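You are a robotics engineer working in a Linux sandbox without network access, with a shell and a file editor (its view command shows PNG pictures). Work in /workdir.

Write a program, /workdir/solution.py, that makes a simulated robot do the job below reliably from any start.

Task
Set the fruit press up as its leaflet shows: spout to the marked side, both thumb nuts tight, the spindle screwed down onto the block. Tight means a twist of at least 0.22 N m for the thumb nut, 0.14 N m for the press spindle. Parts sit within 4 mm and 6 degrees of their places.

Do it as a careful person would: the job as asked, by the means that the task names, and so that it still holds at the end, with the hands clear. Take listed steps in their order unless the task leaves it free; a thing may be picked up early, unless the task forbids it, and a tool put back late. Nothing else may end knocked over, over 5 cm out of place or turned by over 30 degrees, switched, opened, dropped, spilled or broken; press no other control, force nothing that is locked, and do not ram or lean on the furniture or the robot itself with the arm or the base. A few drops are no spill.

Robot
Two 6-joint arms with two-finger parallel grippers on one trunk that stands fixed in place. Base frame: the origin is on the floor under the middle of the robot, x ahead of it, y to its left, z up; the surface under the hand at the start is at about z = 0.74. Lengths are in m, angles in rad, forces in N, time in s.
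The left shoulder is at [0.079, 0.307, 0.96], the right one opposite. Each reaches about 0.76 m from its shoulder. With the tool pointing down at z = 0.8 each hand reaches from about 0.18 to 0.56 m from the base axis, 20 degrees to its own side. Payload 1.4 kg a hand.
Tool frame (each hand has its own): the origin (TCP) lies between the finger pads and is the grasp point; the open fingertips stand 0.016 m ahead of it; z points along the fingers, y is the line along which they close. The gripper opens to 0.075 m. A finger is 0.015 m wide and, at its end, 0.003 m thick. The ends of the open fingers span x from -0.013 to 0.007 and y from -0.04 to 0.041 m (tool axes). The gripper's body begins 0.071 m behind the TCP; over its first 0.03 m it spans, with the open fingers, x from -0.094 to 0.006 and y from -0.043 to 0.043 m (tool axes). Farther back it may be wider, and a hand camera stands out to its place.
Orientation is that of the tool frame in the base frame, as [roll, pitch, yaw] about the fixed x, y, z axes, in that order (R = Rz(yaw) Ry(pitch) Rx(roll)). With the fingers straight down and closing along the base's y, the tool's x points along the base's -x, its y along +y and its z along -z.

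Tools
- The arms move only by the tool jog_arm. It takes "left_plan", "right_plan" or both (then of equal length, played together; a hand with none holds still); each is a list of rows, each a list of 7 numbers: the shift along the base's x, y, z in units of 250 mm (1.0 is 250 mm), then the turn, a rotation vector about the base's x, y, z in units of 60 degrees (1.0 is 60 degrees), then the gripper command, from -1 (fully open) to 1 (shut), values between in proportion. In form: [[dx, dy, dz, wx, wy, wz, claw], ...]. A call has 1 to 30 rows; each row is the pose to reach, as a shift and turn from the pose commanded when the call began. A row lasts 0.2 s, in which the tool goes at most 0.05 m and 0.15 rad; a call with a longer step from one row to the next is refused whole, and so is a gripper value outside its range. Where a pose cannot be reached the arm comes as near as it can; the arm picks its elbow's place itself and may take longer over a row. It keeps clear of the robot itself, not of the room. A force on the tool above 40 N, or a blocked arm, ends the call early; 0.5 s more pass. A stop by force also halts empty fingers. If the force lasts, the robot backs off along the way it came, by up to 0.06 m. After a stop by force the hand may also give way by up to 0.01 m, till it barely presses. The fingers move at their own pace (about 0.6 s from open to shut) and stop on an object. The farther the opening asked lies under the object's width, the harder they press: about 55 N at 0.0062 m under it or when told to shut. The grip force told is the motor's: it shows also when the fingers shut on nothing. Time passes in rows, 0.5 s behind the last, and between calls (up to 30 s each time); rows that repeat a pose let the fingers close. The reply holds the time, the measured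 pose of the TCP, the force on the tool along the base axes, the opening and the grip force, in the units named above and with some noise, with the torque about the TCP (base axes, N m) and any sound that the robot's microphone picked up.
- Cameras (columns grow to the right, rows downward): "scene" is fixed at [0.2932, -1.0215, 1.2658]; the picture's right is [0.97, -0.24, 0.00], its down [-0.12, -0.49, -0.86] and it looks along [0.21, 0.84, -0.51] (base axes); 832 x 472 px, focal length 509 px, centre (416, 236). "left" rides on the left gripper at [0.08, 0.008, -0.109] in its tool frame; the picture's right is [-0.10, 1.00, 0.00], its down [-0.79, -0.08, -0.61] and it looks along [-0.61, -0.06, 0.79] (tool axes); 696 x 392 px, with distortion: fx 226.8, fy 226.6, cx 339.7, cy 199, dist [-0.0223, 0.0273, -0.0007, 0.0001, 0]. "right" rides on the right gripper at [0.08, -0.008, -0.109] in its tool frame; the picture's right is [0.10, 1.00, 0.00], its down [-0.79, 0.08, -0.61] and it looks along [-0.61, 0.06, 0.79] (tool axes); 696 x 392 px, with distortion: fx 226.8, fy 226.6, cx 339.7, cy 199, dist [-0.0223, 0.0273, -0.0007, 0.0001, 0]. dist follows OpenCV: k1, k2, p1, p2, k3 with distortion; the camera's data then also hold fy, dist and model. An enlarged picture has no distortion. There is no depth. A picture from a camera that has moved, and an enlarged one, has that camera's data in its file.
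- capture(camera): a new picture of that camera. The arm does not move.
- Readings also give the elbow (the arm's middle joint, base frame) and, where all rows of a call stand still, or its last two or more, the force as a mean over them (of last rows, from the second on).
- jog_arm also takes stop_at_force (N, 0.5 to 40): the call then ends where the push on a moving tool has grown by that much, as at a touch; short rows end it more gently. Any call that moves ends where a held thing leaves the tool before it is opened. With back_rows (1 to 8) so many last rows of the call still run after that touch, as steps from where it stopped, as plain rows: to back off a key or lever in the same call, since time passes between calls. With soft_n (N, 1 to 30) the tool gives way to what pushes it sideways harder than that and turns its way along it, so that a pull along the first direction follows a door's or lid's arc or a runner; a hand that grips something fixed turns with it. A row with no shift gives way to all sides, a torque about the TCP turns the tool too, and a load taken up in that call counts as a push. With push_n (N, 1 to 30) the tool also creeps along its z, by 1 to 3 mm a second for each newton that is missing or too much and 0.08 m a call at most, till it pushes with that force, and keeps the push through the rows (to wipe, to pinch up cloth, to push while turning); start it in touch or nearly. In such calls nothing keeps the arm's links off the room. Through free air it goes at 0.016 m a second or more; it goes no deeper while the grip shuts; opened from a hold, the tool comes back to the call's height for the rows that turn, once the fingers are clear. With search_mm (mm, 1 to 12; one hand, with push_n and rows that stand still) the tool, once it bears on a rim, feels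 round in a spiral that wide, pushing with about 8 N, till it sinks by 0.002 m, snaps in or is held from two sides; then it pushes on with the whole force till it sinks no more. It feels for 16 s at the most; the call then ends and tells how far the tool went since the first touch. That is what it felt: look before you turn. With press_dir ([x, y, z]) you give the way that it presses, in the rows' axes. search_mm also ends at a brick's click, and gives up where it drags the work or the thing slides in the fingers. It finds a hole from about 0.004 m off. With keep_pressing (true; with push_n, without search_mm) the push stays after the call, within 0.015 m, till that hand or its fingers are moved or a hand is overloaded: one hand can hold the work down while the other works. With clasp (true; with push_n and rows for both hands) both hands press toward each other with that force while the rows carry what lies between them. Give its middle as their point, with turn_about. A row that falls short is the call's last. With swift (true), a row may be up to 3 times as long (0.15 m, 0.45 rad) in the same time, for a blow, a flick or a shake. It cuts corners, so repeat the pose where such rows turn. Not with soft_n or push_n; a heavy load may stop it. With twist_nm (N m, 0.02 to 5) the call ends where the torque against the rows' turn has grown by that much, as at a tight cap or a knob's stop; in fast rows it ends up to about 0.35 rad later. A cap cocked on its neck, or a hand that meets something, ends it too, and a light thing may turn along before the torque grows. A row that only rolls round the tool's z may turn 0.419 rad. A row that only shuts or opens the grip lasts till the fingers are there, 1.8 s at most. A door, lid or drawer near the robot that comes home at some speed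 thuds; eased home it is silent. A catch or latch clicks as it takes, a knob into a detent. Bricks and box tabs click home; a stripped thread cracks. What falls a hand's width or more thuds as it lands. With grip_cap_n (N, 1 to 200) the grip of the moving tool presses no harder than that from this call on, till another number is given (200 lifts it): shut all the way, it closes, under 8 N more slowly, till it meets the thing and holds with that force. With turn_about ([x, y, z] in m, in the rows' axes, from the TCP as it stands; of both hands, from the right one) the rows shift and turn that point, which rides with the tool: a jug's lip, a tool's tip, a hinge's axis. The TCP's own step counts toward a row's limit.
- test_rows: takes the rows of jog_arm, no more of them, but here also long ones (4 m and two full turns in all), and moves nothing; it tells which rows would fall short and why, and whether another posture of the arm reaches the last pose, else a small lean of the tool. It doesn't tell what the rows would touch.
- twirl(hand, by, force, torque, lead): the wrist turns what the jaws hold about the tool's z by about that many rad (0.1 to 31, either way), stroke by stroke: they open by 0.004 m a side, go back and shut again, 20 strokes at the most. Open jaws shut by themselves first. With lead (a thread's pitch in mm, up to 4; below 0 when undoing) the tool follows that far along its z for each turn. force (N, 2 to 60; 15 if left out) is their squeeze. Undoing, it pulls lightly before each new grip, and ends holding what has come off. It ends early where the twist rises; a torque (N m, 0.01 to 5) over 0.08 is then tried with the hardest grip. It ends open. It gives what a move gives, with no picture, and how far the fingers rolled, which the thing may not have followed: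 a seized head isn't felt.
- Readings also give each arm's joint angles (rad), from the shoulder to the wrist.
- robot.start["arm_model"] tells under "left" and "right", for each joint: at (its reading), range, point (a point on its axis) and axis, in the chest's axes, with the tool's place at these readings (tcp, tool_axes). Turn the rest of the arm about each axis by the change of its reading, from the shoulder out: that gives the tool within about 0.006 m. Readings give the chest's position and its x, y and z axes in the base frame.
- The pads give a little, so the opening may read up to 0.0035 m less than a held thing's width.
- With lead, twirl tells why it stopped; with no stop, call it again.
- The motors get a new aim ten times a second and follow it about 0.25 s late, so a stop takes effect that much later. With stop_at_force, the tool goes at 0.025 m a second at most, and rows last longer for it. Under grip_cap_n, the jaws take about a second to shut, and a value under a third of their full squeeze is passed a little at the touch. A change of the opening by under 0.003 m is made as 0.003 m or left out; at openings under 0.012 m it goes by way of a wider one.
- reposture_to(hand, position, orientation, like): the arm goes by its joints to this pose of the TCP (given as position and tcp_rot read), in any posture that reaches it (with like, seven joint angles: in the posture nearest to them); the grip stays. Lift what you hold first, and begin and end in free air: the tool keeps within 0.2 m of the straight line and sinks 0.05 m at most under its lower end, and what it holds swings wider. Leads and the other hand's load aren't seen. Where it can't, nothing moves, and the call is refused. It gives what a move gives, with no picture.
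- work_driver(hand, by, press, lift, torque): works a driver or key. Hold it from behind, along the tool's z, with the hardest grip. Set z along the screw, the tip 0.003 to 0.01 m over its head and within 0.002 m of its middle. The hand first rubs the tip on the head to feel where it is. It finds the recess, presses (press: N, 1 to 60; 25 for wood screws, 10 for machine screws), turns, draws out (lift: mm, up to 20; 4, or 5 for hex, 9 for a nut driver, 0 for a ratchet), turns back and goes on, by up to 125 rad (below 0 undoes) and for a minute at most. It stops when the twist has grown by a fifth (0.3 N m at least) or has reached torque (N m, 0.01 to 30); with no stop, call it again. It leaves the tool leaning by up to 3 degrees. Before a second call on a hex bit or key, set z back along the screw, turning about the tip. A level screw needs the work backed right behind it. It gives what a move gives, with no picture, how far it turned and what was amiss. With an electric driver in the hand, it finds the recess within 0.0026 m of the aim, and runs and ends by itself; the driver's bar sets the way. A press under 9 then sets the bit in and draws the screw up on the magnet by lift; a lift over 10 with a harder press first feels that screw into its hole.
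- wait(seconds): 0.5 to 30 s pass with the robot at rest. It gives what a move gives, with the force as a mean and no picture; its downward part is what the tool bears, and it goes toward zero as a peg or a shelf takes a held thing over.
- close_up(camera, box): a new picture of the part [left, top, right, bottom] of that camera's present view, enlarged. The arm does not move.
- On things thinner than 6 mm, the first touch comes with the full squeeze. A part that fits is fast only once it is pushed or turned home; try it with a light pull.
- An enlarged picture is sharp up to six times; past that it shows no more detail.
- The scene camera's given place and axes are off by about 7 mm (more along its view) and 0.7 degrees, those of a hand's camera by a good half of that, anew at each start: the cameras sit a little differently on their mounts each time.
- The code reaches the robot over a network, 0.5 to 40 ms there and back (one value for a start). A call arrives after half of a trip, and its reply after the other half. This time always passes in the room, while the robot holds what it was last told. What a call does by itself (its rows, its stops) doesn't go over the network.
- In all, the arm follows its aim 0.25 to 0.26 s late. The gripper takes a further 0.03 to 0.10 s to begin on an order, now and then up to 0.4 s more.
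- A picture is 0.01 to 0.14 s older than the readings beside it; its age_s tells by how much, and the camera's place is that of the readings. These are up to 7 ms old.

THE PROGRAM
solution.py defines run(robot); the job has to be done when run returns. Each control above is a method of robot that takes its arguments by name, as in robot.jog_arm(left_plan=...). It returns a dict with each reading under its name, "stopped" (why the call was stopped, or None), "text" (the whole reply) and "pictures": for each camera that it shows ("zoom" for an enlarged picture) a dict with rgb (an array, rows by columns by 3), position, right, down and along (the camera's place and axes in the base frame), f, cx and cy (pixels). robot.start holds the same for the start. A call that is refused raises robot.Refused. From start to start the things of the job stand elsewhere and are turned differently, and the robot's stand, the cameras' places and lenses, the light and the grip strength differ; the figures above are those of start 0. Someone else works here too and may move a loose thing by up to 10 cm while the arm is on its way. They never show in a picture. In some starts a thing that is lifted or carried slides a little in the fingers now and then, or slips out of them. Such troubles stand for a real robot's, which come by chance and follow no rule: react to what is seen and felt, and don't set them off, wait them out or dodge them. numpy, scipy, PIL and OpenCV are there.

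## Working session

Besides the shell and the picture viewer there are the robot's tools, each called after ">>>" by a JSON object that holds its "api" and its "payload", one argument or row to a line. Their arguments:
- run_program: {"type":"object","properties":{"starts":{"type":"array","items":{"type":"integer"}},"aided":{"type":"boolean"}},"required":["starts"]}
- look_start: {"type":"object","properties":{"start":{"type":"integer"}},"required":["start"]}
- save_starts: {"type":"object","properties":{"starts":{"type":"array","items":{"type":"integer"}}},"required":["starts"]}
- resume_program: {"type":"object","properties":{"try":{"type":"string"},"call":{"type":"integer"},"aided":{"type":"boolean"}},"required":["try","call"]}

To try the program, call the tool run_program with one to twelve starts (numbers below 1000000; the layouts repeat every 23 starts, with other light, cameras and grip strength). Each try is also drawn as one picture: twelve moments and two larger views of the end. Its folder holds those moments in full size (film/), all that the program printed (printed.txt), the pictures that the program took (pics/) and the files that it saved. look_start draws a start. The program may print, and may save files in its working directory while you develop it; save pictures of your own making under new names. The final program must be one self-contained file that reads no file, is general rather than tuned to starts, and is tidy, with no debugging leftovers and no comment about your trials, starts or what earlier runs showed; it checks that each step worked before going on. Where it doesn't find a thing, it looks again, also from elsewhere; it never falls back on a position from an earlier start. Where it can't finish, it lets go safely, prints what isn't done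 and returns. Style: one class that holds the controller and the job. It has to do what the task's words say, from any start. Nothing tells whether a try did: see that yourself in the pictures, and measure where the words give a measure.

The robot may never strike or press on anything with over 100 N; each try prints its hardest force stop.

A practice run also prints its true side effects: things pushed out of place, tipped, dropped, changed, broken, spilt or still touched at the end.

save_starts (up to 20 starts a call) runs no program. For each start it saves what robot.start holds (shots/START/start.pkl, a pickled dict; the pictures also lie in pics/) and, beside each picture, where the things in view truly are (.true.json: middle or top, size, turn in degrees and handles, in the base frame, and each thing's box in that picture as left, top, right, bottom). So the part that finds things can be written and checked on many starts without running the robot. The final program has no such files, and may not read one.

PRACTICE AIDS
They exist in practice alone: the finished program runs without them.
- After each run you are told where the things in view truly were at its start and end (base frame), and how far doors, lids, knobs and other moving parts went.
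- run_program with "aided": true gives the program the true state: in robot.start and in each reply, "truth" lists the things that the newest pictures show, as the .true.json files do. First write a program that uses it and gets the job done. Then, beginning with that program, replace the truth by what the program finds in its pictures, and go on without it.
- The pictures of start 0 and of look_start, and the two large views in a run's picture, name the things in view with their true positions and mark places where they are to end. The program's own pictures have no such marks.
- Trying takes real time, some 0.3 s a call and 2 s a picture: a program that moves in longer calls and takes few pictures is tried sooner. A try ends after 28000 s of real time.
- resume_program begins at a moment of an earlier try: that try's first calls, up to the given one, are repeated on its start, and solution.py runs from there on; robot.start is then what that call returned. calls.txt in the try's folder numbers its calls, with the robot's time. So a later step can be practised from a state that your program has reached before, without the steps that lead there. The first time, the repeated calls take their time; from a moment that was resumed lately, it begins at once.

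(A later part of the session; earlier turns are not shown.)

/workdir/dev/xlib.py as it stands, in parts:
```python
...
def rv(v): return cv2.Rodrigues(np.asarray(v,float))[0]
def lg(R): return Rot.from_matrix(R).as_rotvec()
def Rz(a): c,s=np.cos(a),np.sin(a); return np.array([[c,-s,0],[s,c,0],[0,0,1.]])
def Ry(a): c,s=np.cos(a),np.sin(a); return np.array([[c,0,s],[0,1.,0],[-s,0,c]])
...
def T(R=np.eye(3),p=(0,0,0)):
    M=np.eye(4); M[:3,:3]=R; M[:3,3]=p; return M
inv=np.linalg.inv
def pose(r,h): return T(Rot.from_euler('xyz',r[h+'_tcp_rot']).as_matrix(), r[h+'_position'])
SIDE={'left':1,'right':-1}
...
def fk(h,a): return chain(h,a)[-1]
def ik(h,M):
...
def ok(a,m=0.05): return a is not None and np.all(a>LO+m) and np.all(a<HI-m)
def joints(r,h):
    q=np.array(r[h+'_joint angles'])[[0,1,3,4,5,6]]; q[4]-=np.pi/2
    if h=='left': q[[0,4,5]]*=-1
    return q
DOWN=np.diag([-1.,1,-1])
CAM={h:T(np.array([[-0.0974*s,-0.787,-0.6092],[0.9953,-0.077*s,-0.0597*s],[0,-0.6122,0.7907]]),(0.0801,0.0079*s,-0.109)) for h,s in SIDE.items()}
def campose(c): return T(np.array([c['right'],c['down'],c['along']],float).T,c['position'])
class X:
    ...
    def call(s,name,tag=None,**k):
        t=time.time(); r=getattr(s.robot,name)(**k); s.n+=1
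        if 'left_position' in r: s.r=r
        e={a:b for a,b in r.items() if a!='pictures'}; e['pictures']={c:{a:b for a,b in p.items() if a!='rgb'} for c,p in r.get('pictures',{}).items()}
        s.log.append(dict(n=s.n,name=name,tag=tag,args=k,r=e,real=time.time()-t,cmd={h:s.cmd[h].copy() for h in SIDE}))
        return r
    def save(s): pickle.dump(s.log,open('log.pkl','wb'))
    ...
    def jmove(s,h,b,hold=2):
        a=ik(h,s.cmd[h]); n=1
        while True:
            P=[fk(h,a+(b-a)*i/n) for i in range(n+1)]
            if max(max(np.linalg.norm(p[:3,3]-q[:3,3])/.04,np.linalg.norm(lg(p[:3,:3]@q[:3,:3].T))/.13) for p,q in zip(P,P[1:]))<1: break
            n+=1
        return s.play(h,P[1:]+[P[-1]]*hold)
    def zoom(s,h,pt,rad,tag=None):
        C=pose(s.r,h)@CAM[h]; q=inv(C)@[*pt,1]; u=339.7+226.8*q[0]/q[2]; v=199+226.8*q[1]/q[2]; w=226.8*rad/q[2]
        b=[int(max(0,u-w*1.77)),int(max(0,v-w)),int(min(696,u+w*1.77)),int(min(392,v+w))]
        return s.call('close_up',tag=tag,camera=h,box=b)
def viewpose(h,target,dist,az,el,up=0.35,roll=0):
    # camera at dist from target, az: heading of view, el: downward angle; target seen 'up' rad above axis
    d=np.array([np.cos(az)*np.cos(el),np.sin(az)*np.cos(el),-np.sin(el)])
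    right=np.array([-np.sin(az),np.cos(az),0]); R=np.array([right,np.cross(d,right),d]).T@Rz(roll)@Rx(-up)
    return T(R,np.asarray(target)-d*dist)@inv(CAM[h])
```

```bash
cd /workdir; ls runs/003_start0/pics | head -12; cat > dev/mont.py <<'E'
import sys,cv2,numpy as np
def mont(ims,cols,out,scale=1):
    ims=[cv2.imread(i) if isinstance(i,str) else i for i in ims]
    ims=[cv2.resize(i,None,fx=scale,fy=scale,interpolation=cv2.INTER_AREA if scale<1 else cv2.INTER_CUBIC) if scale!=1 else i for i in ims]
    H=max(i.shape[0] for i in ims);W=max(i.shape[1] for i in ims); rows=-(-len(ims)//cols)
    M=np.zeros((H*rows,W*cols,3),np.uint8)
    for k,i in enumerate(ims): M[k//cols*H:k//cols*H+i.shape[0],k%cols*W:k%cols*W+i.shape[1]]=i
    cv2.imwrite(out,M)
if __name__=='__main__': mont(sys.argv[3:],int(sys.argv[1]),'/tmp/m.png',float(sys.argv[2]))
E
p=runs/003_start0/pics; python3 dev/mont.py 2 1 $p/003_right.png $p/004_zoom.png $p/011_right.png $p/012_zoom.png $p/017_right.png $p/018_zoom.png; cat $p/004_zoom.json; ls runs/003_start0
```

```text
000_left.json
000_left.png
000_right.json
000_right.png
000_scene.json
000_scene.png
003_right.json
003_right.png
004_zoom.json
004_zoom.png
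007_right.json
007_right.png
{"position": [0.438, -0.3591, 1.0863], "right": [-0.9763, -0.0484, -0.2109], "down": [-0.2002, 0.5727, 0.7949], "along": [0.0823, 0.8183, -0.5689], "f": 373.6, "cx": 358.5, "cy": 314.9, "age_s": 0.015}calls.txt
film
film.png
log.pkl
pics
printed.txt
solution.py[ WARN:0@0.028] global loadsave.cpp:275 findDecoder imread_('runs/003_start0/pics/011_right.png'): can't open/read file: check file path/integrity
[ WARN:0@0.028] global loadsave.cpp:275 findDecoder imread_('runs/003_start0/pics/012_zoom.png'): can't open/read file: check file path/integrity
Traceback (most recent call last):
  File "/workdir/dev/mont.py", line 9, in <module>
    if __name__=='__main__': mont(sys.argv[3:],int(sys.argv[1]),'/tmp/m.png',float(sys.argv[2]))
                             ~~~~^^^^^^^^^^^^^^^^^^^^^^^^^^^^^^^^^^^^^^^^^^^^^^^^^^^^^^^^^^^^^^^
  File "/workdir/dev/mont.py", line 5, in mont
    H=max(i.shape[0] for i in ims);W=max(i.shape[1] for i in ims); rows=-(-len(ims)//cols)
  File "/workdir/dev/mont.py", line 5, in <genexpr>
    H=max(i.shape[0] for i in ims);W=max(i.shape[1] for i in ims); rows=-(-len(ims)//cols)
          ^^^^^^^
AttributeError: 'NoneType' object has no attribute 'shape'
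```

View /tmp/m.png

```text
The path /tmp/m.png does not exist. Please provide a valid path.
```

```bash
cd /workdir; ls runs/003_start0/pics | grep png | tr '\n' ' '; p=runs/003_start0/pics; python3 dev/mont.py 2 1 $p/003_right.png $p/004_zoom.png $p/007_right.png $p/008_zoom.png
```

```text
000_left.png 000_right.png 000_scene.png 003_right.png 004_zoom.png 007_right.png 008_zoom.png 010_right.png 011_zoom.png 014_right.png 015_zoom.png 017_right.png 018_zoom.png 021_right.png 022_zoom.png 024_right.png 025_zoom.png 027_right.png 028_zoom.png 031_right.png 032_zoom.png 034_right.png 035_zoom.png 038_right.png 039_zoom.png 041_right.png 042_zoom.png 045_right.png 046_zoom.png 048_right.png 049_zoom.png 051_right.png 052_zoom.png 055_right.png 056_zoom.png 058_right.png 059_zoom.png 061_right.png 062_zoom.png 064_right.png 065_zoom.png 068_right.png 069_zoom.png 071_right.png 072_zoom.png 074_right.png 075_zoom.png 080_left.png 081_zoom.png 084_left.png 085_zoom.png 087_left.png 088_zoom.png 090_left.png 091_zoom.png 094_left.png 095_zoom.png 097_left.png 098_zoom.png 100_left.png 101_zoom.png 104_left.png 105_zoom.png 107_left.png 108_zoom.png 110_left.png 111_zoom.png 
```

View /tmp/m.png

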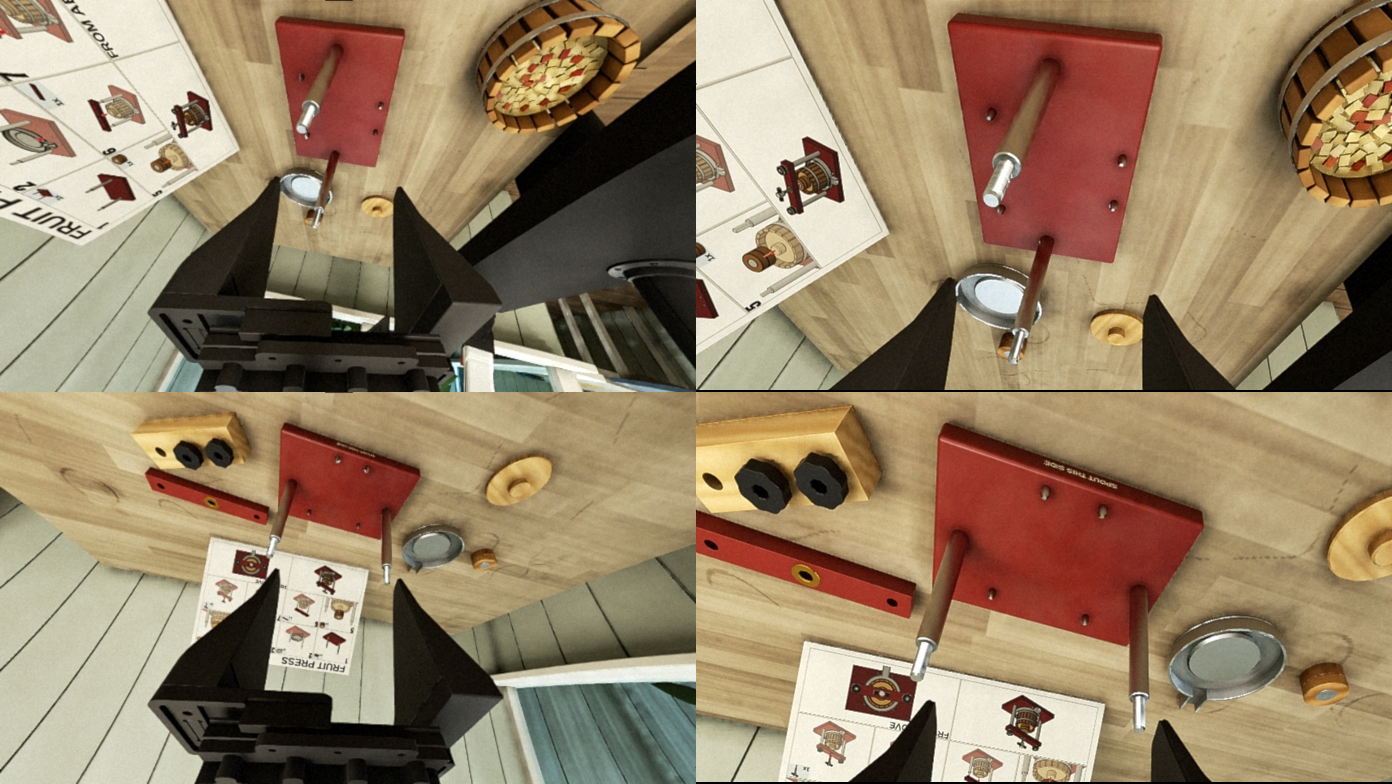

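```bash
cd /workdir/dev; cat > e2.py <<'E'
def run(robot):
    x=X(robot); rng=np.random.default_rng(2)
    tr={t['name']:t for t in robot.start['truth']}
    try:
      for h,names in (('right',['slatted press basket','press spindle','spindle rest','thumb nut','cross beam']),('left',['pressing plate','juice pan','packing block'])):
        x.jmove(h,ik(h,T(Ry(-.3)@DOWN,(.3,.3*SIDE[h],1.03))))
        for n in names:
          F=np.array(tr[n]['centre']); k=0; rad=max(tr[n]['size'])*.5+.022
          for tries in range(20000):
            if k>=6: break
            M=viewpose(h,F,rng.uniform(.25,.36),rng.uniform(-2.5,2.5),[1.45,1.2,1.0,.8,.7,.6][k]+rng.uniform(-.1,.1)-tries*2e-5,rng.uniform(.15,.4),rng.uniform(-.3,.3))
            a=ik(h,M)
            low=lambda M: min(M[2,3],(M@CAM[h])[2,3]-.03)
            far=lambda M: np.hypot(M[0,3]-.495,M[1,3]+.15)>.27 and np.hypot((M@CAM[h])[0,3]-.495,(M@CAM[h])[1,3]+.15)>.2
            good=lambda M: low(M)>(.87 if far(M) else .97) and .2<M[0,3]<.6 and ((M@CAM[h])[0,3]>.2 or (M@CAM[h])[2,3]>1.0) and M[1,3]*SIDE[h]>-.05
            if not ok(a,.1) or not good(M): continue
            b=ik(h,x.cmd[h]); 
            if not all(good(fk(h,b+(a-b)*t)) for t in np.linspace(0.1,1,10)): continue
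            k+=1
            r=x.jmove(h,a); x.call('capture',tag='full',camera=h); x.zoom(h,F,rad+.012,n)
        x.jmove(h,ik(h,T(Rz(SIDE[h]*.8)@Ry(-.3)@DOWN,(.25,.5*SIDE[h],1.03))))
    finally: x.save()
E
cat xlib.py e2.py > ../solution.py
```

```text
(no output)
```

>>> {"api": "run_program", "payload": {
  "starts": [0],
  "aided": true
}}

```text
start 0: the program ran to its end; ended at 161 s after 134 calls; force stops 0; side effects: none; picture: runs/004_start0/film.png
truly, at the start (base frame, m): juice pan middle [0.585, 0.087, 0.751], turned 95.0 degrees; slatted press basket middle [0.268, -0.245, 0.782], turned 64.0 degrees; pressing plate middle [0.386, 0.117, 0.754], turned 71.0 degrees; packing block middle [0.557, 0.216, 0.756], turned -173.0 degrees; cross beam middle [0.598, -0.392, 0.751], turned 86.0 degrees; thumb nut middle [0.458, -0.339, 0.793], turned -67.0 degrees; thumb nut middle [0.478, -0.385, 0.793], turned -67.0 degrees; press spindle middle [0.401, -0.564, 0.748], turned 15.0 degrees; spindle rest middle [0.48, -0.39, 0.761], turned -67.0 degrees; press frame middle [0.495, -0.15, 0.833], turned -90.0 degrees; clay seedling pot middle [0.05, 0.705, 0.964], turned 0.0 degrees
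truly, at the end (base frame, m): juice pan middle [0.585, 0.087, 0.751], turned 95.0 degrees; slatted press basket middle [0.268, -0.245, 0.782], turned 64.0 degrees; pressing plate middle [0.386, 0.117, 0.754], turned 71.0 degrees; packing block middle [0.557, 0.216, 0.756], turned -173.0 degrees; cross beam middle [0.598, -0.392, 0.751], turned 86.0 degrees; thumb nut middle [0.458, -0.339, 0.793], turned -67.0 degrees; thumb nut middle [0.478, -0.385, 0.793], turned -67.0 degrees; press spindle middle [0.401, -0.564, 0.748], turned 15.0 degrees; spindle rest middle [0.48, -0.39, 0.761], turned -67.0 degrees; clay seedling pot middle [-0.1, 0.705, 0.964], turned 0.0 degrees
```

```bash
cd /workdir/dev; cat > rlog.py <<'E'
import pickle,glob,json,cv2,numpy as np,os
def load(run):
    run=glob.glob(f'/workdir/runs/{run}*')[0]
    log=pickle.load(open(run+'/log.pkl','rb'))
    files=sorted(glob.glob(run+'/pics/*.png'),key=lambda f:int(os.path.basename(f).split('_')[0]))[3:]
    i=0; last=None
    for l in log:
        if 'left_position' in l['r']: last=l['r']
        l['read']=last
        for c,p in l['r']['pictures'].items():
            p['file']=files[i]; i+=1; l['pic']=p
    assert i==len(files)
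    return log
E
python3 - <<'E'
from rlog import *; from mont import mont
log=load('004'); d={}
for l in log:
    if l['name']=='close_up': d.setdefault(l['tag'],[]).append(l['pic']['file'])
print({k:len(v) for k,v in d.items()}, [l['r'].keys() for l in log if l['name']=='close_up'][0])
crop=lambda f: cv2.imread(f)[::-1,::-1][:,120:576]
mont([crop(d[k][i]) for k in ['slatted press basket','juice pan','press spindle'] for i in (0,2,len(d[k])-1)],3,'/tmp/m.png')
mont([crop(d[k][i]) for k in ['thumb nut','pressing plate','packing block'] for i in (0,min(2,len(d[k])-1),len(d[k])-1)],3,'/tmp/m2.png')
E
```

```text
{'slatted press basket': 6, 'press spindle': 6, 'spindle rest': 6, 'thumb nut': 6, 'cross beam': 1, 'pressing plate': 6, 'juice pan': 6, 'packing block': 6} dict_keys(['stopped', 'text', '3.18 times; it has an f, cx and cy of its own', 'truth', 'pictures'])
```

View /tmp/m.png

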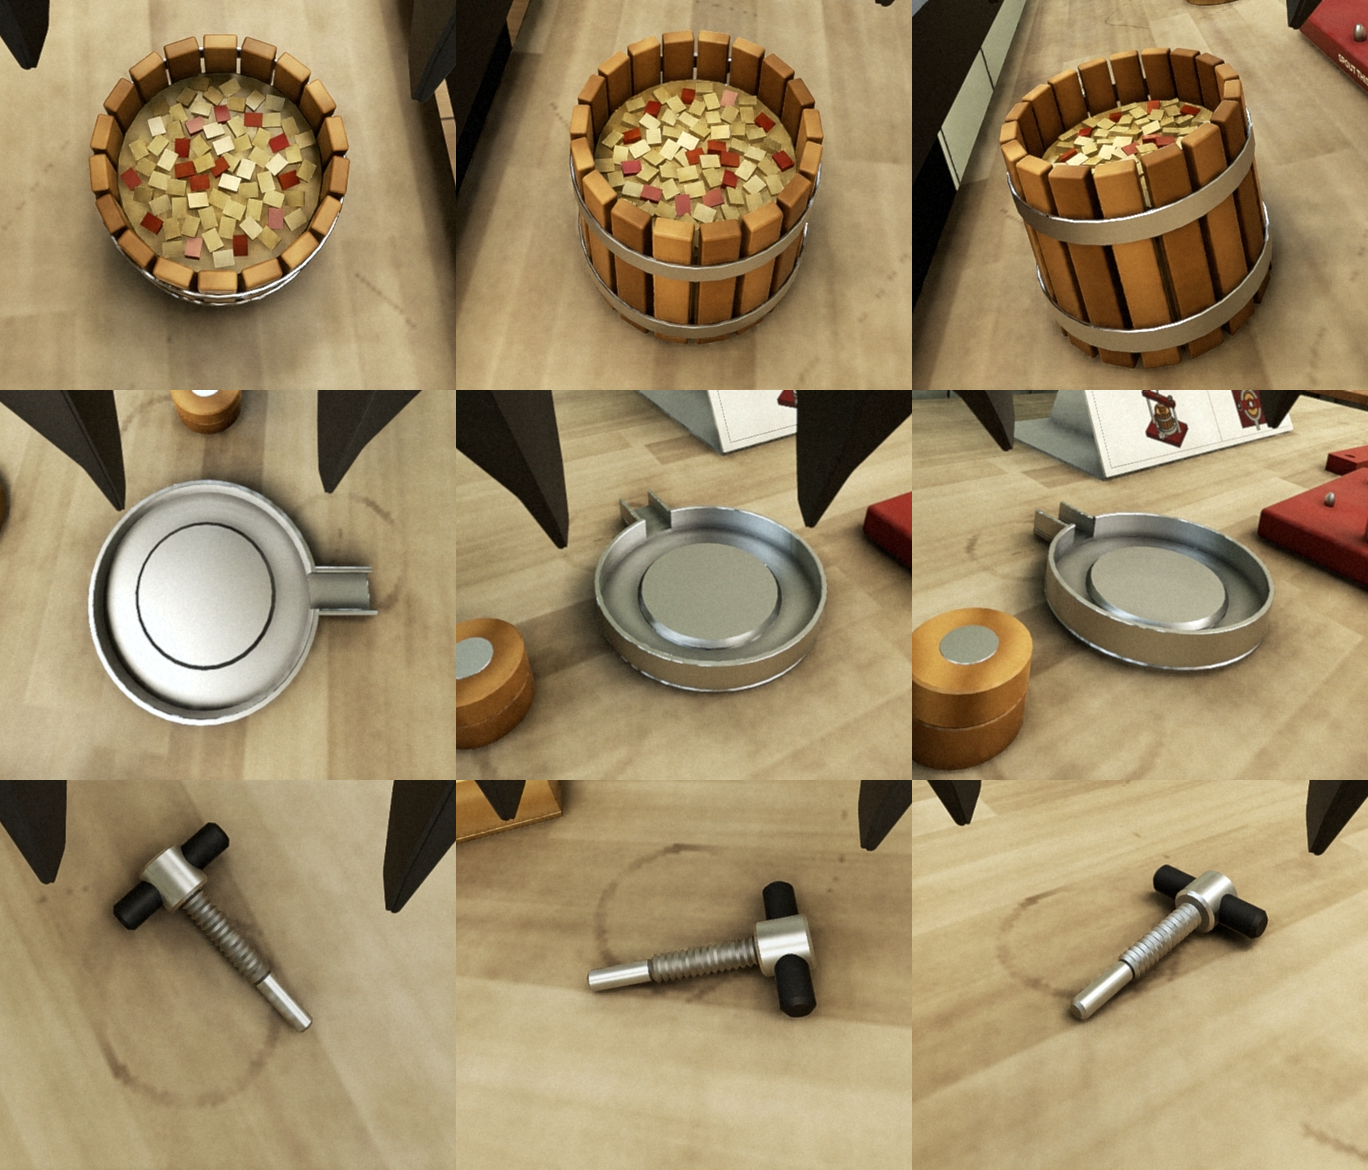

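View /tmp/m2.png

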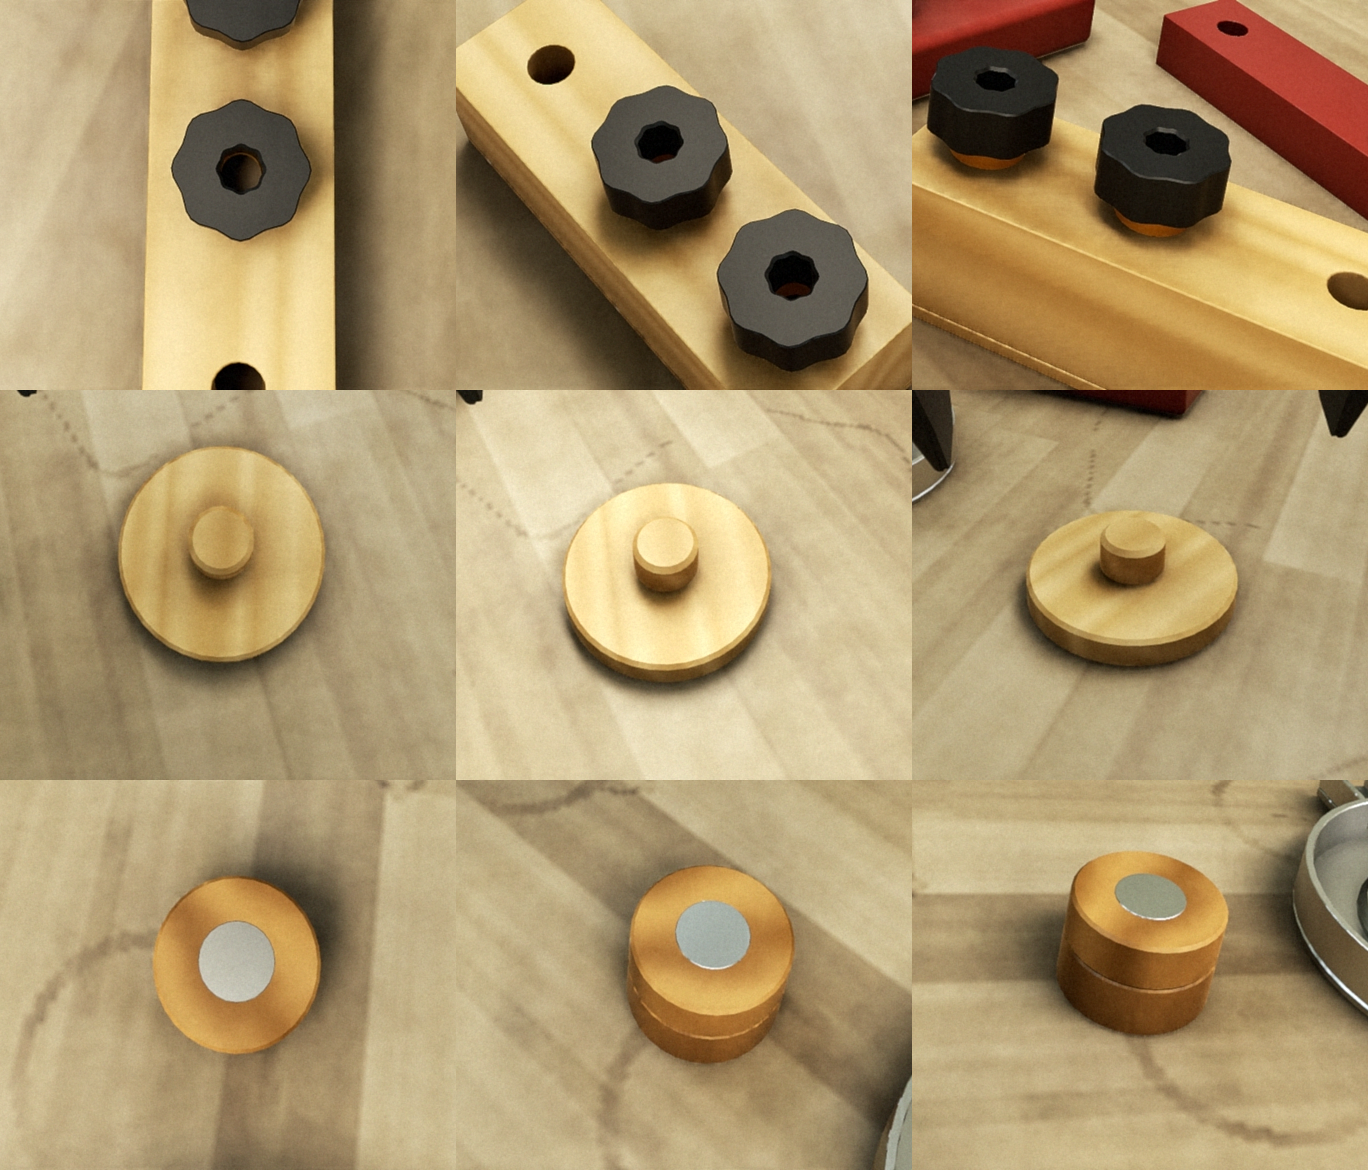

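```bash
cd /workdir/dev; cat > vis.py <<'E'
from xlib import *
I4=np.eye(4)
def at(M,p): return p@M[:3,:3].T+M[:3,3]
def shift(x=0,y=0,z=0): return T(p=(x,y,z))
def step(v): return T(rv(v[3:]),v[:3])
# a shape is a list of (kind, pose, numbers)
def contours(shape,eye):
    pts,tan,ids=[],[],[]
    for k,(kind,M,a,n) in enumerate(shape):
        if n==0: continue
        u=(np.arange(n)+.5)/n
        if kind=='ring':
            r,z=a[:2]; lo,hi=a[2:4] if len(a)>2 else (0,2*np.pi); w=lo+(hi-lo)*u
            lob=a[4] if len(a)>4 else 0
            rr=r*(1+lob*np.cos(8*w)); dr=-8*r*lob*np.sin(8*w)
            p=np.c_[rr*np.cos(w),rr*np.sin(w),0*w+z]; t=np.c_[dr*np.cos(w)-rr*np.sin(w),dr*np.sin(w)+rr*np.cos(w),0*w]
        elif kind=='line':
            A,B=np.array(a[:3]),np.array(a[3:]); p=A+u[:,None]*(B-A); t=np.tile(B-A,(n,1))
        elif kind=='tube':
            r,z0,z1=a[:3]; e=(eye-M[:3,3])@M[:3,:3]; d=np.hypot(e[0],e[1])
            w=np.arctan2(e[1],e[0])+np.repeat([-1,1],n)*np.arccos(min(1,r/d))
            p=np.c_[r*np.cos(w),r*np.sin(w),np.tile(z0+(z1-z0)*u,2)]; t=np.tile([0,0,1.],(2*n,1))
        pts.append(at(M,p)); tan.append(t@M[:3,:3].T); ids.append(np.full(len(p),k))
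    t=np.vstack(tan)
    return np.vstack(pts),t/np.linalg.norm(t,axis=1)[:,None],np.concatenate(ids)
def hidden(shape,eye,pts,pad=-0.0004):
    out=np.zeros(len(pts),bool)
    with np.errstate(all='ignore'):
      for kind,M,a,n in shape:
        if kind not in('box','tube'): continue
        p=(pts-M[:3,3])@M[:3,:3]; d=(eye-M[:3,3])@M[:3,:3]-p+1e-12
        if kind=='box':
            t0,t1=(np.array(a[:3])-pad-p)/d,(np.array(a[3:])+pad-p)/d
            out|=np.maximum(np.minimum(t0,t1).max(1),0)<np.minimum(np.maximum(t0,t1).min(1),1)
        else:
            t0,t1=(a[1]-pad-p[:,2])/d[:,2],(a[2]+pad-p[:,2])/d[:,2]
            lo,hi=np.maximum(np.minimum(t0,t1),0),np.minimum(np.maximum(t0,t1),1)
            rad=lambda t: np.hypot(p[:,0]+t*d[:,0],p[:,1]+t*d[:,1])
            near=np.clip(-(p[:,:2]*d[:,:2]).sum(1)/(d[:,:2]**2).sum(1),lo,hi)
            out|=(lo<hi)&(rad(near)<a[0]+pad)&(np.maximum(rad(lo),rad(hi))>(a[3]-pad if len(a)>3 else -1))
    return out
def tube(r,z0,z1,n=0,bore=None,M=I4): return [('tube',M,(r,z0,z1)+((bore,) if bore else ()),n)]
def ring(r,z,n,M=I4,arc=(0,2*np.pi),lobes=0): return [('ring',M,(r,z,*arc,lobes),n)]
def line(a,b,n,M=I4): return [('line',M,(*a,*b),n)]
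def box(lo,hi,n=None,M=I4):
    out=[('box',M,(*lo,*hi),0)]
    for k in range(3 if n else 0):
        i,j=(k+1)%3,(k+2)%3
        for u in(lo[i],hi[i]):
            for v in(lo[j],hi[j]):
                a=np.zeros(3); a[i],a[j]=u,v; b=a.copy(); m=min(.003,(hi[k]-lo[k])/5); a[k],b[k]=lo[k]+m,hi[k]-m
                out+=line(a,b,n[k],M)
    return out
def features(rgb):
    x=np.log(cv2.GaussianBlur(rgb.astype(np.float32),(0,0),0.8)+25)
    return np.dstack([x.mean(2),1.5*(x[...,0]-x[...,1]),1.3*((x[...,0]+x[...,1])/2-x[...,2])])
def project(pic,q): return q[:,:2]/np.maximum(q[:,2:],1e-3)*pic['f']+[pic['cx']-OFF,pic['cy']-OFF]
OFF=0.5
def outline(pic,shape,M,others=()):
    # M: shape in camera
    eye=inv(M)[:3,3]; p,t,ids=contours(shape,eye); q=at(M,p); uv=project(pic,q); d=project(pic,q+t@M[:3,:3].T*1e-4)-uv
    L=np.linalg.norm(d,axis=1); nrm=np.c_[-d[:,1],d[:,0]]/(L[:,None]+1e-12); H,W=pic['F'].shape[:2]
    vis=~hidden(shape,eye,p)&(q[:,2]>.02)&(uv[:,0]>3)&(uv[:,0]<W-4)&(uv[:,1]>3)&(uv[:,1]<H-4)&(L*q[:,2]/pic['f']>.15e-4)
    for s,N in others: vis&=~hidden(s,inv(N)[:3,3],at(inv(N),q),0.001)
    return q,uv,nrm,vis,ids
def profile(pic,uv,nrm,R):
    s=np.arange(-R-1,R+2,dtype=np.float32); tan=np.c_[nrm[:,1],-nrm[:,0]]; acc=0
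    for k in(-1.5,0,1.5):
        g=(uv+k*tan)[:,None]+s[None,:,None]*nrm[:,None]
        acc=acc+cv2.remap(pic['F'],g.astype(np.float32),None,cv2.INTER_LINEAR,borderMode=cv2.BORDER_REPLICATE)
    return np.linalg.norm(acc[:,2:]-acc[:,:-2],axis=2)/6
def peaks(pic,uv,nrm,R):
    g=profile(pic,uv,nrm,R); a,b,c=g[:,:-2],g[:,1:-1],g[:,2:]
    pk=(b>a)&(b>=c); pos=np.arange(-R+1,R)+np.where(pk,.5*(a-c)/np.minimum(a-2*b+c,-1e-9),0)
    return pos,np.where(pk,b*b/(b*b+.04**2),0)
def slide(pic,uv,nrm,R):
    g=np.arange(-R,R+1,max(1,R//20)); D=np.stack(np.meshgrid(g,g),-1).reshape(-1,2); H,W=pic['F'].shape[:2]
    F=cv2.GaussianBlur(pic['F'],(0,0),max(.5,R/25)); sc=max(1,R/25)/8
    gx,gy=cv2.Sobel(F,-1,1,0)*sc,cv2.Sobel(F,-1,0,1)*sc
    S=np.dstack([(gx*gx).sum(2),(gx*gy).sum(2),(gy*gy).sum(2)])
    k=max(1,len(uv)//200); uv,nrm=uv[::k],nrm[::k]
    v=cv2.remap(S,(uv[:,None]+D[None]).astype(np.float32),None,cv2.INTER_LINEAR)
    e=v[...,0]*nrm[:,:1]**2+2*v[...,1]*nrm[:,:1]*nrm[:,1:]+v[...,2]*nrm[:,1:]**2; tot=v[...,0]+v[...,2]
    s=(e*e/(tot+1e-9)/(tot+.04**2)).mean(0); return D[s.argmax()],s.max()
def fit(pic,shape,M,R=30,sig=(.01,.1),others=(),levels=(10,6,4,3,3)):
    M0=M.copy()
    if R:
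        q,uv,nrm,vis,ids=outline(pic,shape,M,others); d,_=slide(pic,uv[vis],nrm[vis],R)
        c=q[vis].mean(0); c2=c+np.r_[d,0]*c[2]/pic['f']; w=np.cross(c/np.linalg.norm(c),c2/np.linalg.norm(c2)); M=T(rv(w))@M; M0=M.copy()
    for L in levels:
        q,uv,nrm,vis,ids=outline(pic,shape,M,others); q,uv,nrm=q[vis],uv[vis],nrm[vis]
        pos,st=peaks(pic,uv,nrm,L+2); c=M[:3,3]
        g=np.c_[nrm,-(nrm*q[:,:2]).sum(1)/q[:,2]]*pic['f']/q[:,2:]; J=np.c_[g,np.cross(q-c,g)]
        x=np.zeros(6); x0=np.r_[M[:3,3]-M0[:3,3],lg(M[:3,:3]@M0[:3,:3].T)]; P=np.diag(np.repeat(1/np.square(sig),3))
        for s in(L/2,L/3,L/4):
            r=pos-(J@x)[:,None]; w=st*np.exp(-.5*(r/s)**2); tot=w.sum(1); w=w/(tot+.15)[:,None]; W=w.sum(1)/(s*s*4); y=(w*pos).sum(1)/(s*s*4)
            x=np.linalg.solve(J.T@(J*W[:,None])+P,J.T@y-P@x0)
        M=T(rv(x[3:])@M[:3,:3],c+x[:3])
    return M,(st*np.exp(-.5*(r/1.)**2)).max(1).mean()
def draw(pic,shape,M,others=(),img=None,k=2):
    im=cv2.resize(pic['rgb'][...,::-1],None,fx=k,fy=k,interpolation=cv2.INTER_CUBIC) if img is None else img
    q,uv,nrm,vis,ids=outline(pic,shape,M,others)
    for p in (uv[vis]+.5)*k-.5: cv2.circle(im,(int(p[0]*16),int(p[1]*16)),20,(255,255,0),-1,cv2.LINE_AA,4)
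    return im
def loadpic(l):
    p=dict(l['pic']); p['rgb']=cv2.imread(p['file'])[...,::-1].copy()
    if 'dist' in p:
        K=np.array([[p['f'],0,p['cx']-OFF],[0,p['fy'],p['cy']-OFF],[0,0,1]]); K2=K.copy(); K2[1,1]=p['f']; p['rgb']=cv2.undistort(p['rgb'],K,np.array(p['dist'],float),None,K2)
    p['F']=features(p['rgb']); p['hand']=l['args']['camera']; p['read']=l['read']; p['C']=campose(p)
    if p['hand']!='scene': p['C']=pose(l['read'],p['hand'])@CAM[p['hand']]
    return p
def truepose(t,origin=(0,0,0)):
    R=Rz(np.radians(t['yaw'])); c=np.array(t['centre'],float); c[2]=t['foot_top_z'][0]; return T(R,c+R@origin)
def bundle(pics,Ms,make,par,free,rounds=4,L=4,others=lambda i:()):
    from scipy.optimize import least_squares
    for it in range(rounds):
        sh=make(par); A=np.zeros((len(free),)*2); b=np.zeros(len(free)); sc=[]
        for i,pic in enumerate(pics):
            Ms[i],s=fit(pic,sh,Ms[i],0,others=others(i),levels=(L,3)); sc.append(s); M=Ms[i]
            q,uv,nrm,vis,ids=outline(pic,sh,M,others(i)); eye=inv(M)[:3,3]
            Jp=np.array([((project(pic,at(M,contours(make({**par,k:par[k]+1e-5}),eye)[0]))-uv)*nrm).sum(1)[vis]/1e-5 for k in free]).T
            q,uv,nrm=q[vis],uv[vis],nrm[vis]; pos,st=peaks(pic,uv,nrm,L+2)
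            g=np.c_[nrm,-(nrm*q[:,:2]).sum(1)/q[:,2]]*pic['f']/q[:,2:]; J=np.c_[g,np.cross(q-M[:3,3],g)]
            w=st*np.exp(-.5*(pos/(L/2))**2); w=w/(w.sum(1)+.15)[:,None]; W=w.sum(1); y=(w*pos).sum(1)
            Hi=inv(J.T@(J*W[:,None])+np.eye(6)*1); B=Jp.T@(J*W[:,None])
            A+=Jp.T@(Jp*W[:,None])-B@Hi@B.T; b+=Jp.T@y-B@Hi@J.T@y
        d=np.linalg.solve(A+np.eye(len(free))/.001**2,b)*1.3
        for k,v in zip(free,d): par[k]+=v
    print({k:round(v*1000,2) for k,v in par.items()},np.round(sc,2))
    return par
E
cat > shapes0.py <<'E'
from vis import *
FR=dict(a=.112,b=.08,h=.02,px=.088,pr=.008,ph=.155,sr=.005,sh=.187)
def frame(p):
    s=box((-p['a'],-p['b'],0),(p['a'],p['b'],p['h']),(30,24,3))
    for x in(-p['px'],p['px']):
        M=shift(x); s+=tube(p['pr'],p['h'],p['ph'],20,M=M)+tube(p['sr'],p['ph'],p['sh'],8,M=M)+ring(p['pr'],p['ph'],12,M)+ring(p['sr'],p['sh'],10,M)+ring(p['pr'],p['h'],12,M)
    return s
E
cat > /tmp/a.py <<'E'
import sys; sys.path.insert(0,'/workdir/dev')
from shapes0 import *; from rlog import load; from mont import mont
log=load('003'); pics=[loadpic(l) for l in log if l['tag']=='frame']
W=T(Rz(-np.pi/2),(.495,-.15,.74)); par=dict(FR)
Ms=[]
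for p in pics:
    M,s=fit(p,frame(par),inv(p['C'])@W,50); Ms.append(M); print(round(s,2),end=' ')
for L in (8,6,4,3): bundle(pics,Ms,frame,par,['b','h','px','pr','ph','sr','sh'],L=L)
pickle.dump((par,Ms),open('/tmp/fr.pkl','wb'))
mont([draw(pics[i],frame(par),Ms[i],k=1) for i in (0,1,5,25)],2,'/tmp/m.png')
for p,M in zip(pics,Ms):
    Ct=W@inv(M); h=p['hand']; Tt=Ct@inv(CAM[h]); Tn=pose(p['read'],h); print(h,np.round(joints(p['read'],h),2),np.round((Tt-Tn)[:3,3]*1000,1),np.round(np.degrees(lg(Tt[:3,:3]@Tn[:3,:3].T)),1),np.round(np.degrees(ik(h,Tt)-ik(h,Tn)),1))
E
time python3 /tmp/a.py
```

```text
0.75 0.67 0.69 0.67 0.69 0.67 0.7 0.7 0.78 0.67 0.73 0.67 0.69 0.67 0.68 0.65 0.69 0.66 0.71 0.7 0.67 0.69 0.68 0.7 0.7 0.64 0.67 0.59 0.69 0.69 0.7 0.74 {'a': 112.0, 'b': np.float64(79.19), 'h': np.float64(20.63), 'px': np.float64(89.43), 'pr': np.float64(7.17), 'ph': np.float64(153.5), 'sr': np.float64(2.91), 'sh': np.float64(184.17)} [0.65 0.7  0.7  0.64 0.73 0.72 0.77 0.73 0.64 0.65 0.71 0.64 0.71 0.73 0.67 0.71 0.75 0.74 0.73 0.7  0.69 0.7  0.68 0.66 0.66 0.6  0.72 0.6  0.68 0.7  0.63 0.67]
{'a': 112.0, 'b': np.float64(79.25), 'h': np.float64(21.22), 'px': np.float64(89.39), 'pr': np.float64(7.52), 'ph': np.float64(154.2), 'sr': np.float64(3.24), 'sh': np.float64(184.8)} [0.69 0.72 0.71 0.66 0.73 0.73 0.78 0.76 0.67 0.69 0.73 0.67 0.7  0.74 0.68 0.73 0.77 0.76 0.73 0.7  0.71 0.68 0.71 0.69 0.69 0.61 0.72 0.61 0.68 0.7  0.63 0.67]
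{'a': 112.0, 'b': np.float64(79.38), 'h': np.float64(20.54), 'px': np.float64(89.08), 'pr': np.float64(7.87), 'ph': np.float64(153.57), 'sr': np.float64(4.12), 'sh': np.float64(184.26)} [0.74 0.8  0.78 0.68 0.78 0.74 0.81 0.75 0.71 0.76 0.74 0.68 0.76 0.79 0.69 0.78 0.77 0.77 0.72 0.77 0.77 0.69 0.75 0.72 0.75 0.68 0.77 0.67 0.73 0.72 0.68 0.74]
{'a': 112.0, 'b': np.float64(79.42), 'h': np.float64(20.17), 'px': np.float64(88.91), 'pr': np.float64(8.01), 'ph': np.float64(152.94), 'sr': np.float64(4.43), 'sh': np.float64(183.71)} [0.75 0.8  0.8  0.69 0.8  0.74 0.81 0.76 0.74 0.76 0.75 0.67 0.8  0.81 0.69 0.79 0.77 0.79 0.74 0.79 0.8  0.73 0.75 0.75 0.76 0.72 0.77 0.7  0.78 0.73 0.72 0.76]
right [ 0.12  0.28  1.39  1.23 -0.28 -1.4 ] [-3.5 -7.3 -9.3] [-0.1  1.1 -1.1] [-1.  -0.2  2.2 -0.9  0.1  0.1]
right [ 0.51 -0.02  1.58  1.18  0.18  0.26] [-5.8 -4.1 -9.1] [ 0.   1.3 -0.8] [-0.5 -0.9  2.7 -0.6 -0.4  0.6]
right [ 0.26 -0.16  1.82  1.07 -0.08  0.53] [-6.2  0.8 -7.9] [ 0.2  1.4 -0.6] [ 0.2 -0.4  1.9 -0.3 -0.2  1. ]
right [-0.15  0.12  1.57  1.22 -0.52 -1.36] [-3.6 -4.  -8.5] [ 0.4  1.5 -0.8] [-0.8  0.4  1.3 -0.2 -0.2  0. ]
right [0.86 0.16 1.47 1.3  0.54 0.77] [-3.3 -3.3 -9.5] [-0.6  1.  -1.1] [-0.1  0.1  1.9 -0.3 -0.1  1.2]
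right [ 0.37 -0.07  1.6   1.19  0.03 -0.41] [-6.1 -5.1 -9. ] [-0.   1.2 -0.9] [-0.7 -1.   2.7 -0.6 -0.3  0.3]
right [ 0.36 -0.15  1.75  1.07  0.03 -0.14] [-6.2 -4.  -9.6] [ 0.2  1.5 -0.7] [-0.7 -0.7  2.4 -0.4 -0.7  0.3]
right [ 0.26  0.1   1.57  1.06 -0.1  -0.25] [-6.3 -3.5 -9.2] [ 0.1  1.4 -0.7] [-0.5 -0.6  2.4 -0.6 -0.4  0.4]
right [ 0.2   0.45  1.21  1.3  -0.18 -1.09] [-4.  -5.5 -8.9] [-0.2  1.  -0.9] [-0.7 -0.4  2.5 -1.2  0.   0.3]
right [0.42 0.38 1.31 1.21 0.19 0.91] [-4.8 -0.  -8.5] [ 0.1  1.1 -1.1] [ 0.1 -0.2  2.1 -0.7 -0.3  1.3]
right [-0.23  0.02  1.56  1.31 -0.53 -1.22] [-4.2 -2.8 -8.7] [ 0.6  1.5 -0.7] [-0.8  0.2  1.6 -0.2 -0.3 -0. ]
right [ 0.26  0.4   1.3   1.18 -0.16 -0.63] [-6.  -5.5 -7.2] [-0.4  1.4 -1.3] [-0.5 -0.4  2.1 -0.3  0.2  0.7]
right [ 1.   -0.21  2.01  1.05  0.59  1.46] [-1.  -1.4 -8.2] [-0.5  1.2 -0.9] [-0.3  0.9  0.7 -0.  -0.6  0.9]
right [ 0.64 -0.13  1.72  1.18  0.27  1.31] [-4.1  2.  -8.5] [-0.2  1.1 -0.7] [ 0.7  0.2  1.4 -0.2  0.1  1.6]
right [ 0.42  0.46  1.21  1.23  0.09 -0.17] [-5.1 -4.4 -8.1] [-0.1  1.5 -0.8] [-0.5 -0.3  2.2 -0.5 -0.4  0.4]
right [0.62 0.21 1.49 1.13 0.35 0.42] [ -5.5  -3.7 -10.2] [-0.2  1.1 -0.8] [-0.2 -0.5  2.7 -0.9 -0.2  0.8]
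right [ 0.36  0.08  1.73  0.9   0.01 -0.32] [ -5.3  -4.7 -10.2] [ 0.1  1.4 -0.7] [-0.7 -0.2  2.2 -0.7 -0.5  0.3]
right [ 0.45  0.12  1.6   1.09  0.14 -0.07] [-5.9 -5.9 -8.8] [ 0.   1.2 -1. ] [-0.7 -0.8  2.7 -0.8 -0.4  0.4]
right [ 0.08  0.    1.78  0.94 -0.29 -0.49] [ -5.2  -2.7 -10.4] [ 0.4  1.6 -0.9] [-0.6  0.   2.  -0.7 -0.4  0.4]
right [ 0.47 -0.27  1.95  0.98  0.13  0.59] [-4.2 -2.2 -7.6] [ 0.2  1.7 -0.7] [-0.5  0.1  1.3  0.1 -0.8  0.6]
right [0.71 0.11 1.64 1.12 0.4  1.03] [-3.  -1.1 -8.3] [-0.2  1.2 -1.1] [-0.1  0.5  1.   0.  -0.4  1.2]
right [ 0.01 -0.53  2.22  0.86 -0.29 -0.63] [-3.6 -2.1 -8.5] [ 0.4  1.9 -0.7] [-0.8  0.6  1.   0.2 -0.4  0.2]
left [-0.87  0.32  1.28  1.   -0.08  0.28] [-3.2 13.  -6.3] [1.8 0.2 0.6] [ 0.4 -1.6  3.1 -0.1 -1.   0.3]
left [-0.8   0.49  1.05  1.18 -0.04  0.38] [-2.8 10.5 -3. ] [2.2 0.5 0.5] [ 0.2 -0.5  1.2  1.2 -1.2  0.2]
left [-0.67  0.15  1.5   0.91  0.15  0.34] [-4.  11.1 -3.1] [2.1 0.8 0.6] [ 0.4 -0.5  0.5  2.  -1.   0.5]
left [-0.5   0.73  0.82  1.25  0.41  0.56] [-2.   9.5 -3.1] [2.1 0.8 0.6] [ 0.4  0.1  0.   1.7 -1.4  0.3]
left [-0.98  0.17  1.56  0.82 -0.23 -0.12] [-3.4 12.2 -8.1] [2.1 0.1 0.4] [ 0.1 -1.2  2.7  0.1 -1.1  0.3]
left [-0.38  0.48  1.28  0.96  0.57  0.44] [-2.3 10.7 -3. ] [1.8 1.4 0.7] [ 0.8  0.3 -0.4  2.4 -1.   0.6]
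left [-1.13  0.6   0.96  1.26 -0.43 -0.46] [-3.2  8.7 -3.7] [ 2.6 -0.1  0.5] [-0.4 -0.1  0.9  1.6 -1.4 -0.5]
left [-0.8   0.73  0.83  1.09 -0.01 -0.13] [-3.6 11.3 -7.7] [1.9 0.3 0.6] [ 0.2 -2.   4.8 -1.2 -1.2  0.2]
left [-0.55  0.41  1.22  1.04  0.36  0.95] [-0.7 10.  -4.1] [2.  1.  0.6] [ 0.6  0.5 -0.6  2.2 -1.1  0.6]
left [-0.61  0.39  1.21  1.1   0.21  0.86] [-0.3 12.7 -6.3] [1.5 0.6 0.8] [ 1.  -0.7  2.   0.2 -0.7  0.6]
real	0m8.429s
user	0m8.188s
sys	0m0.419s
```

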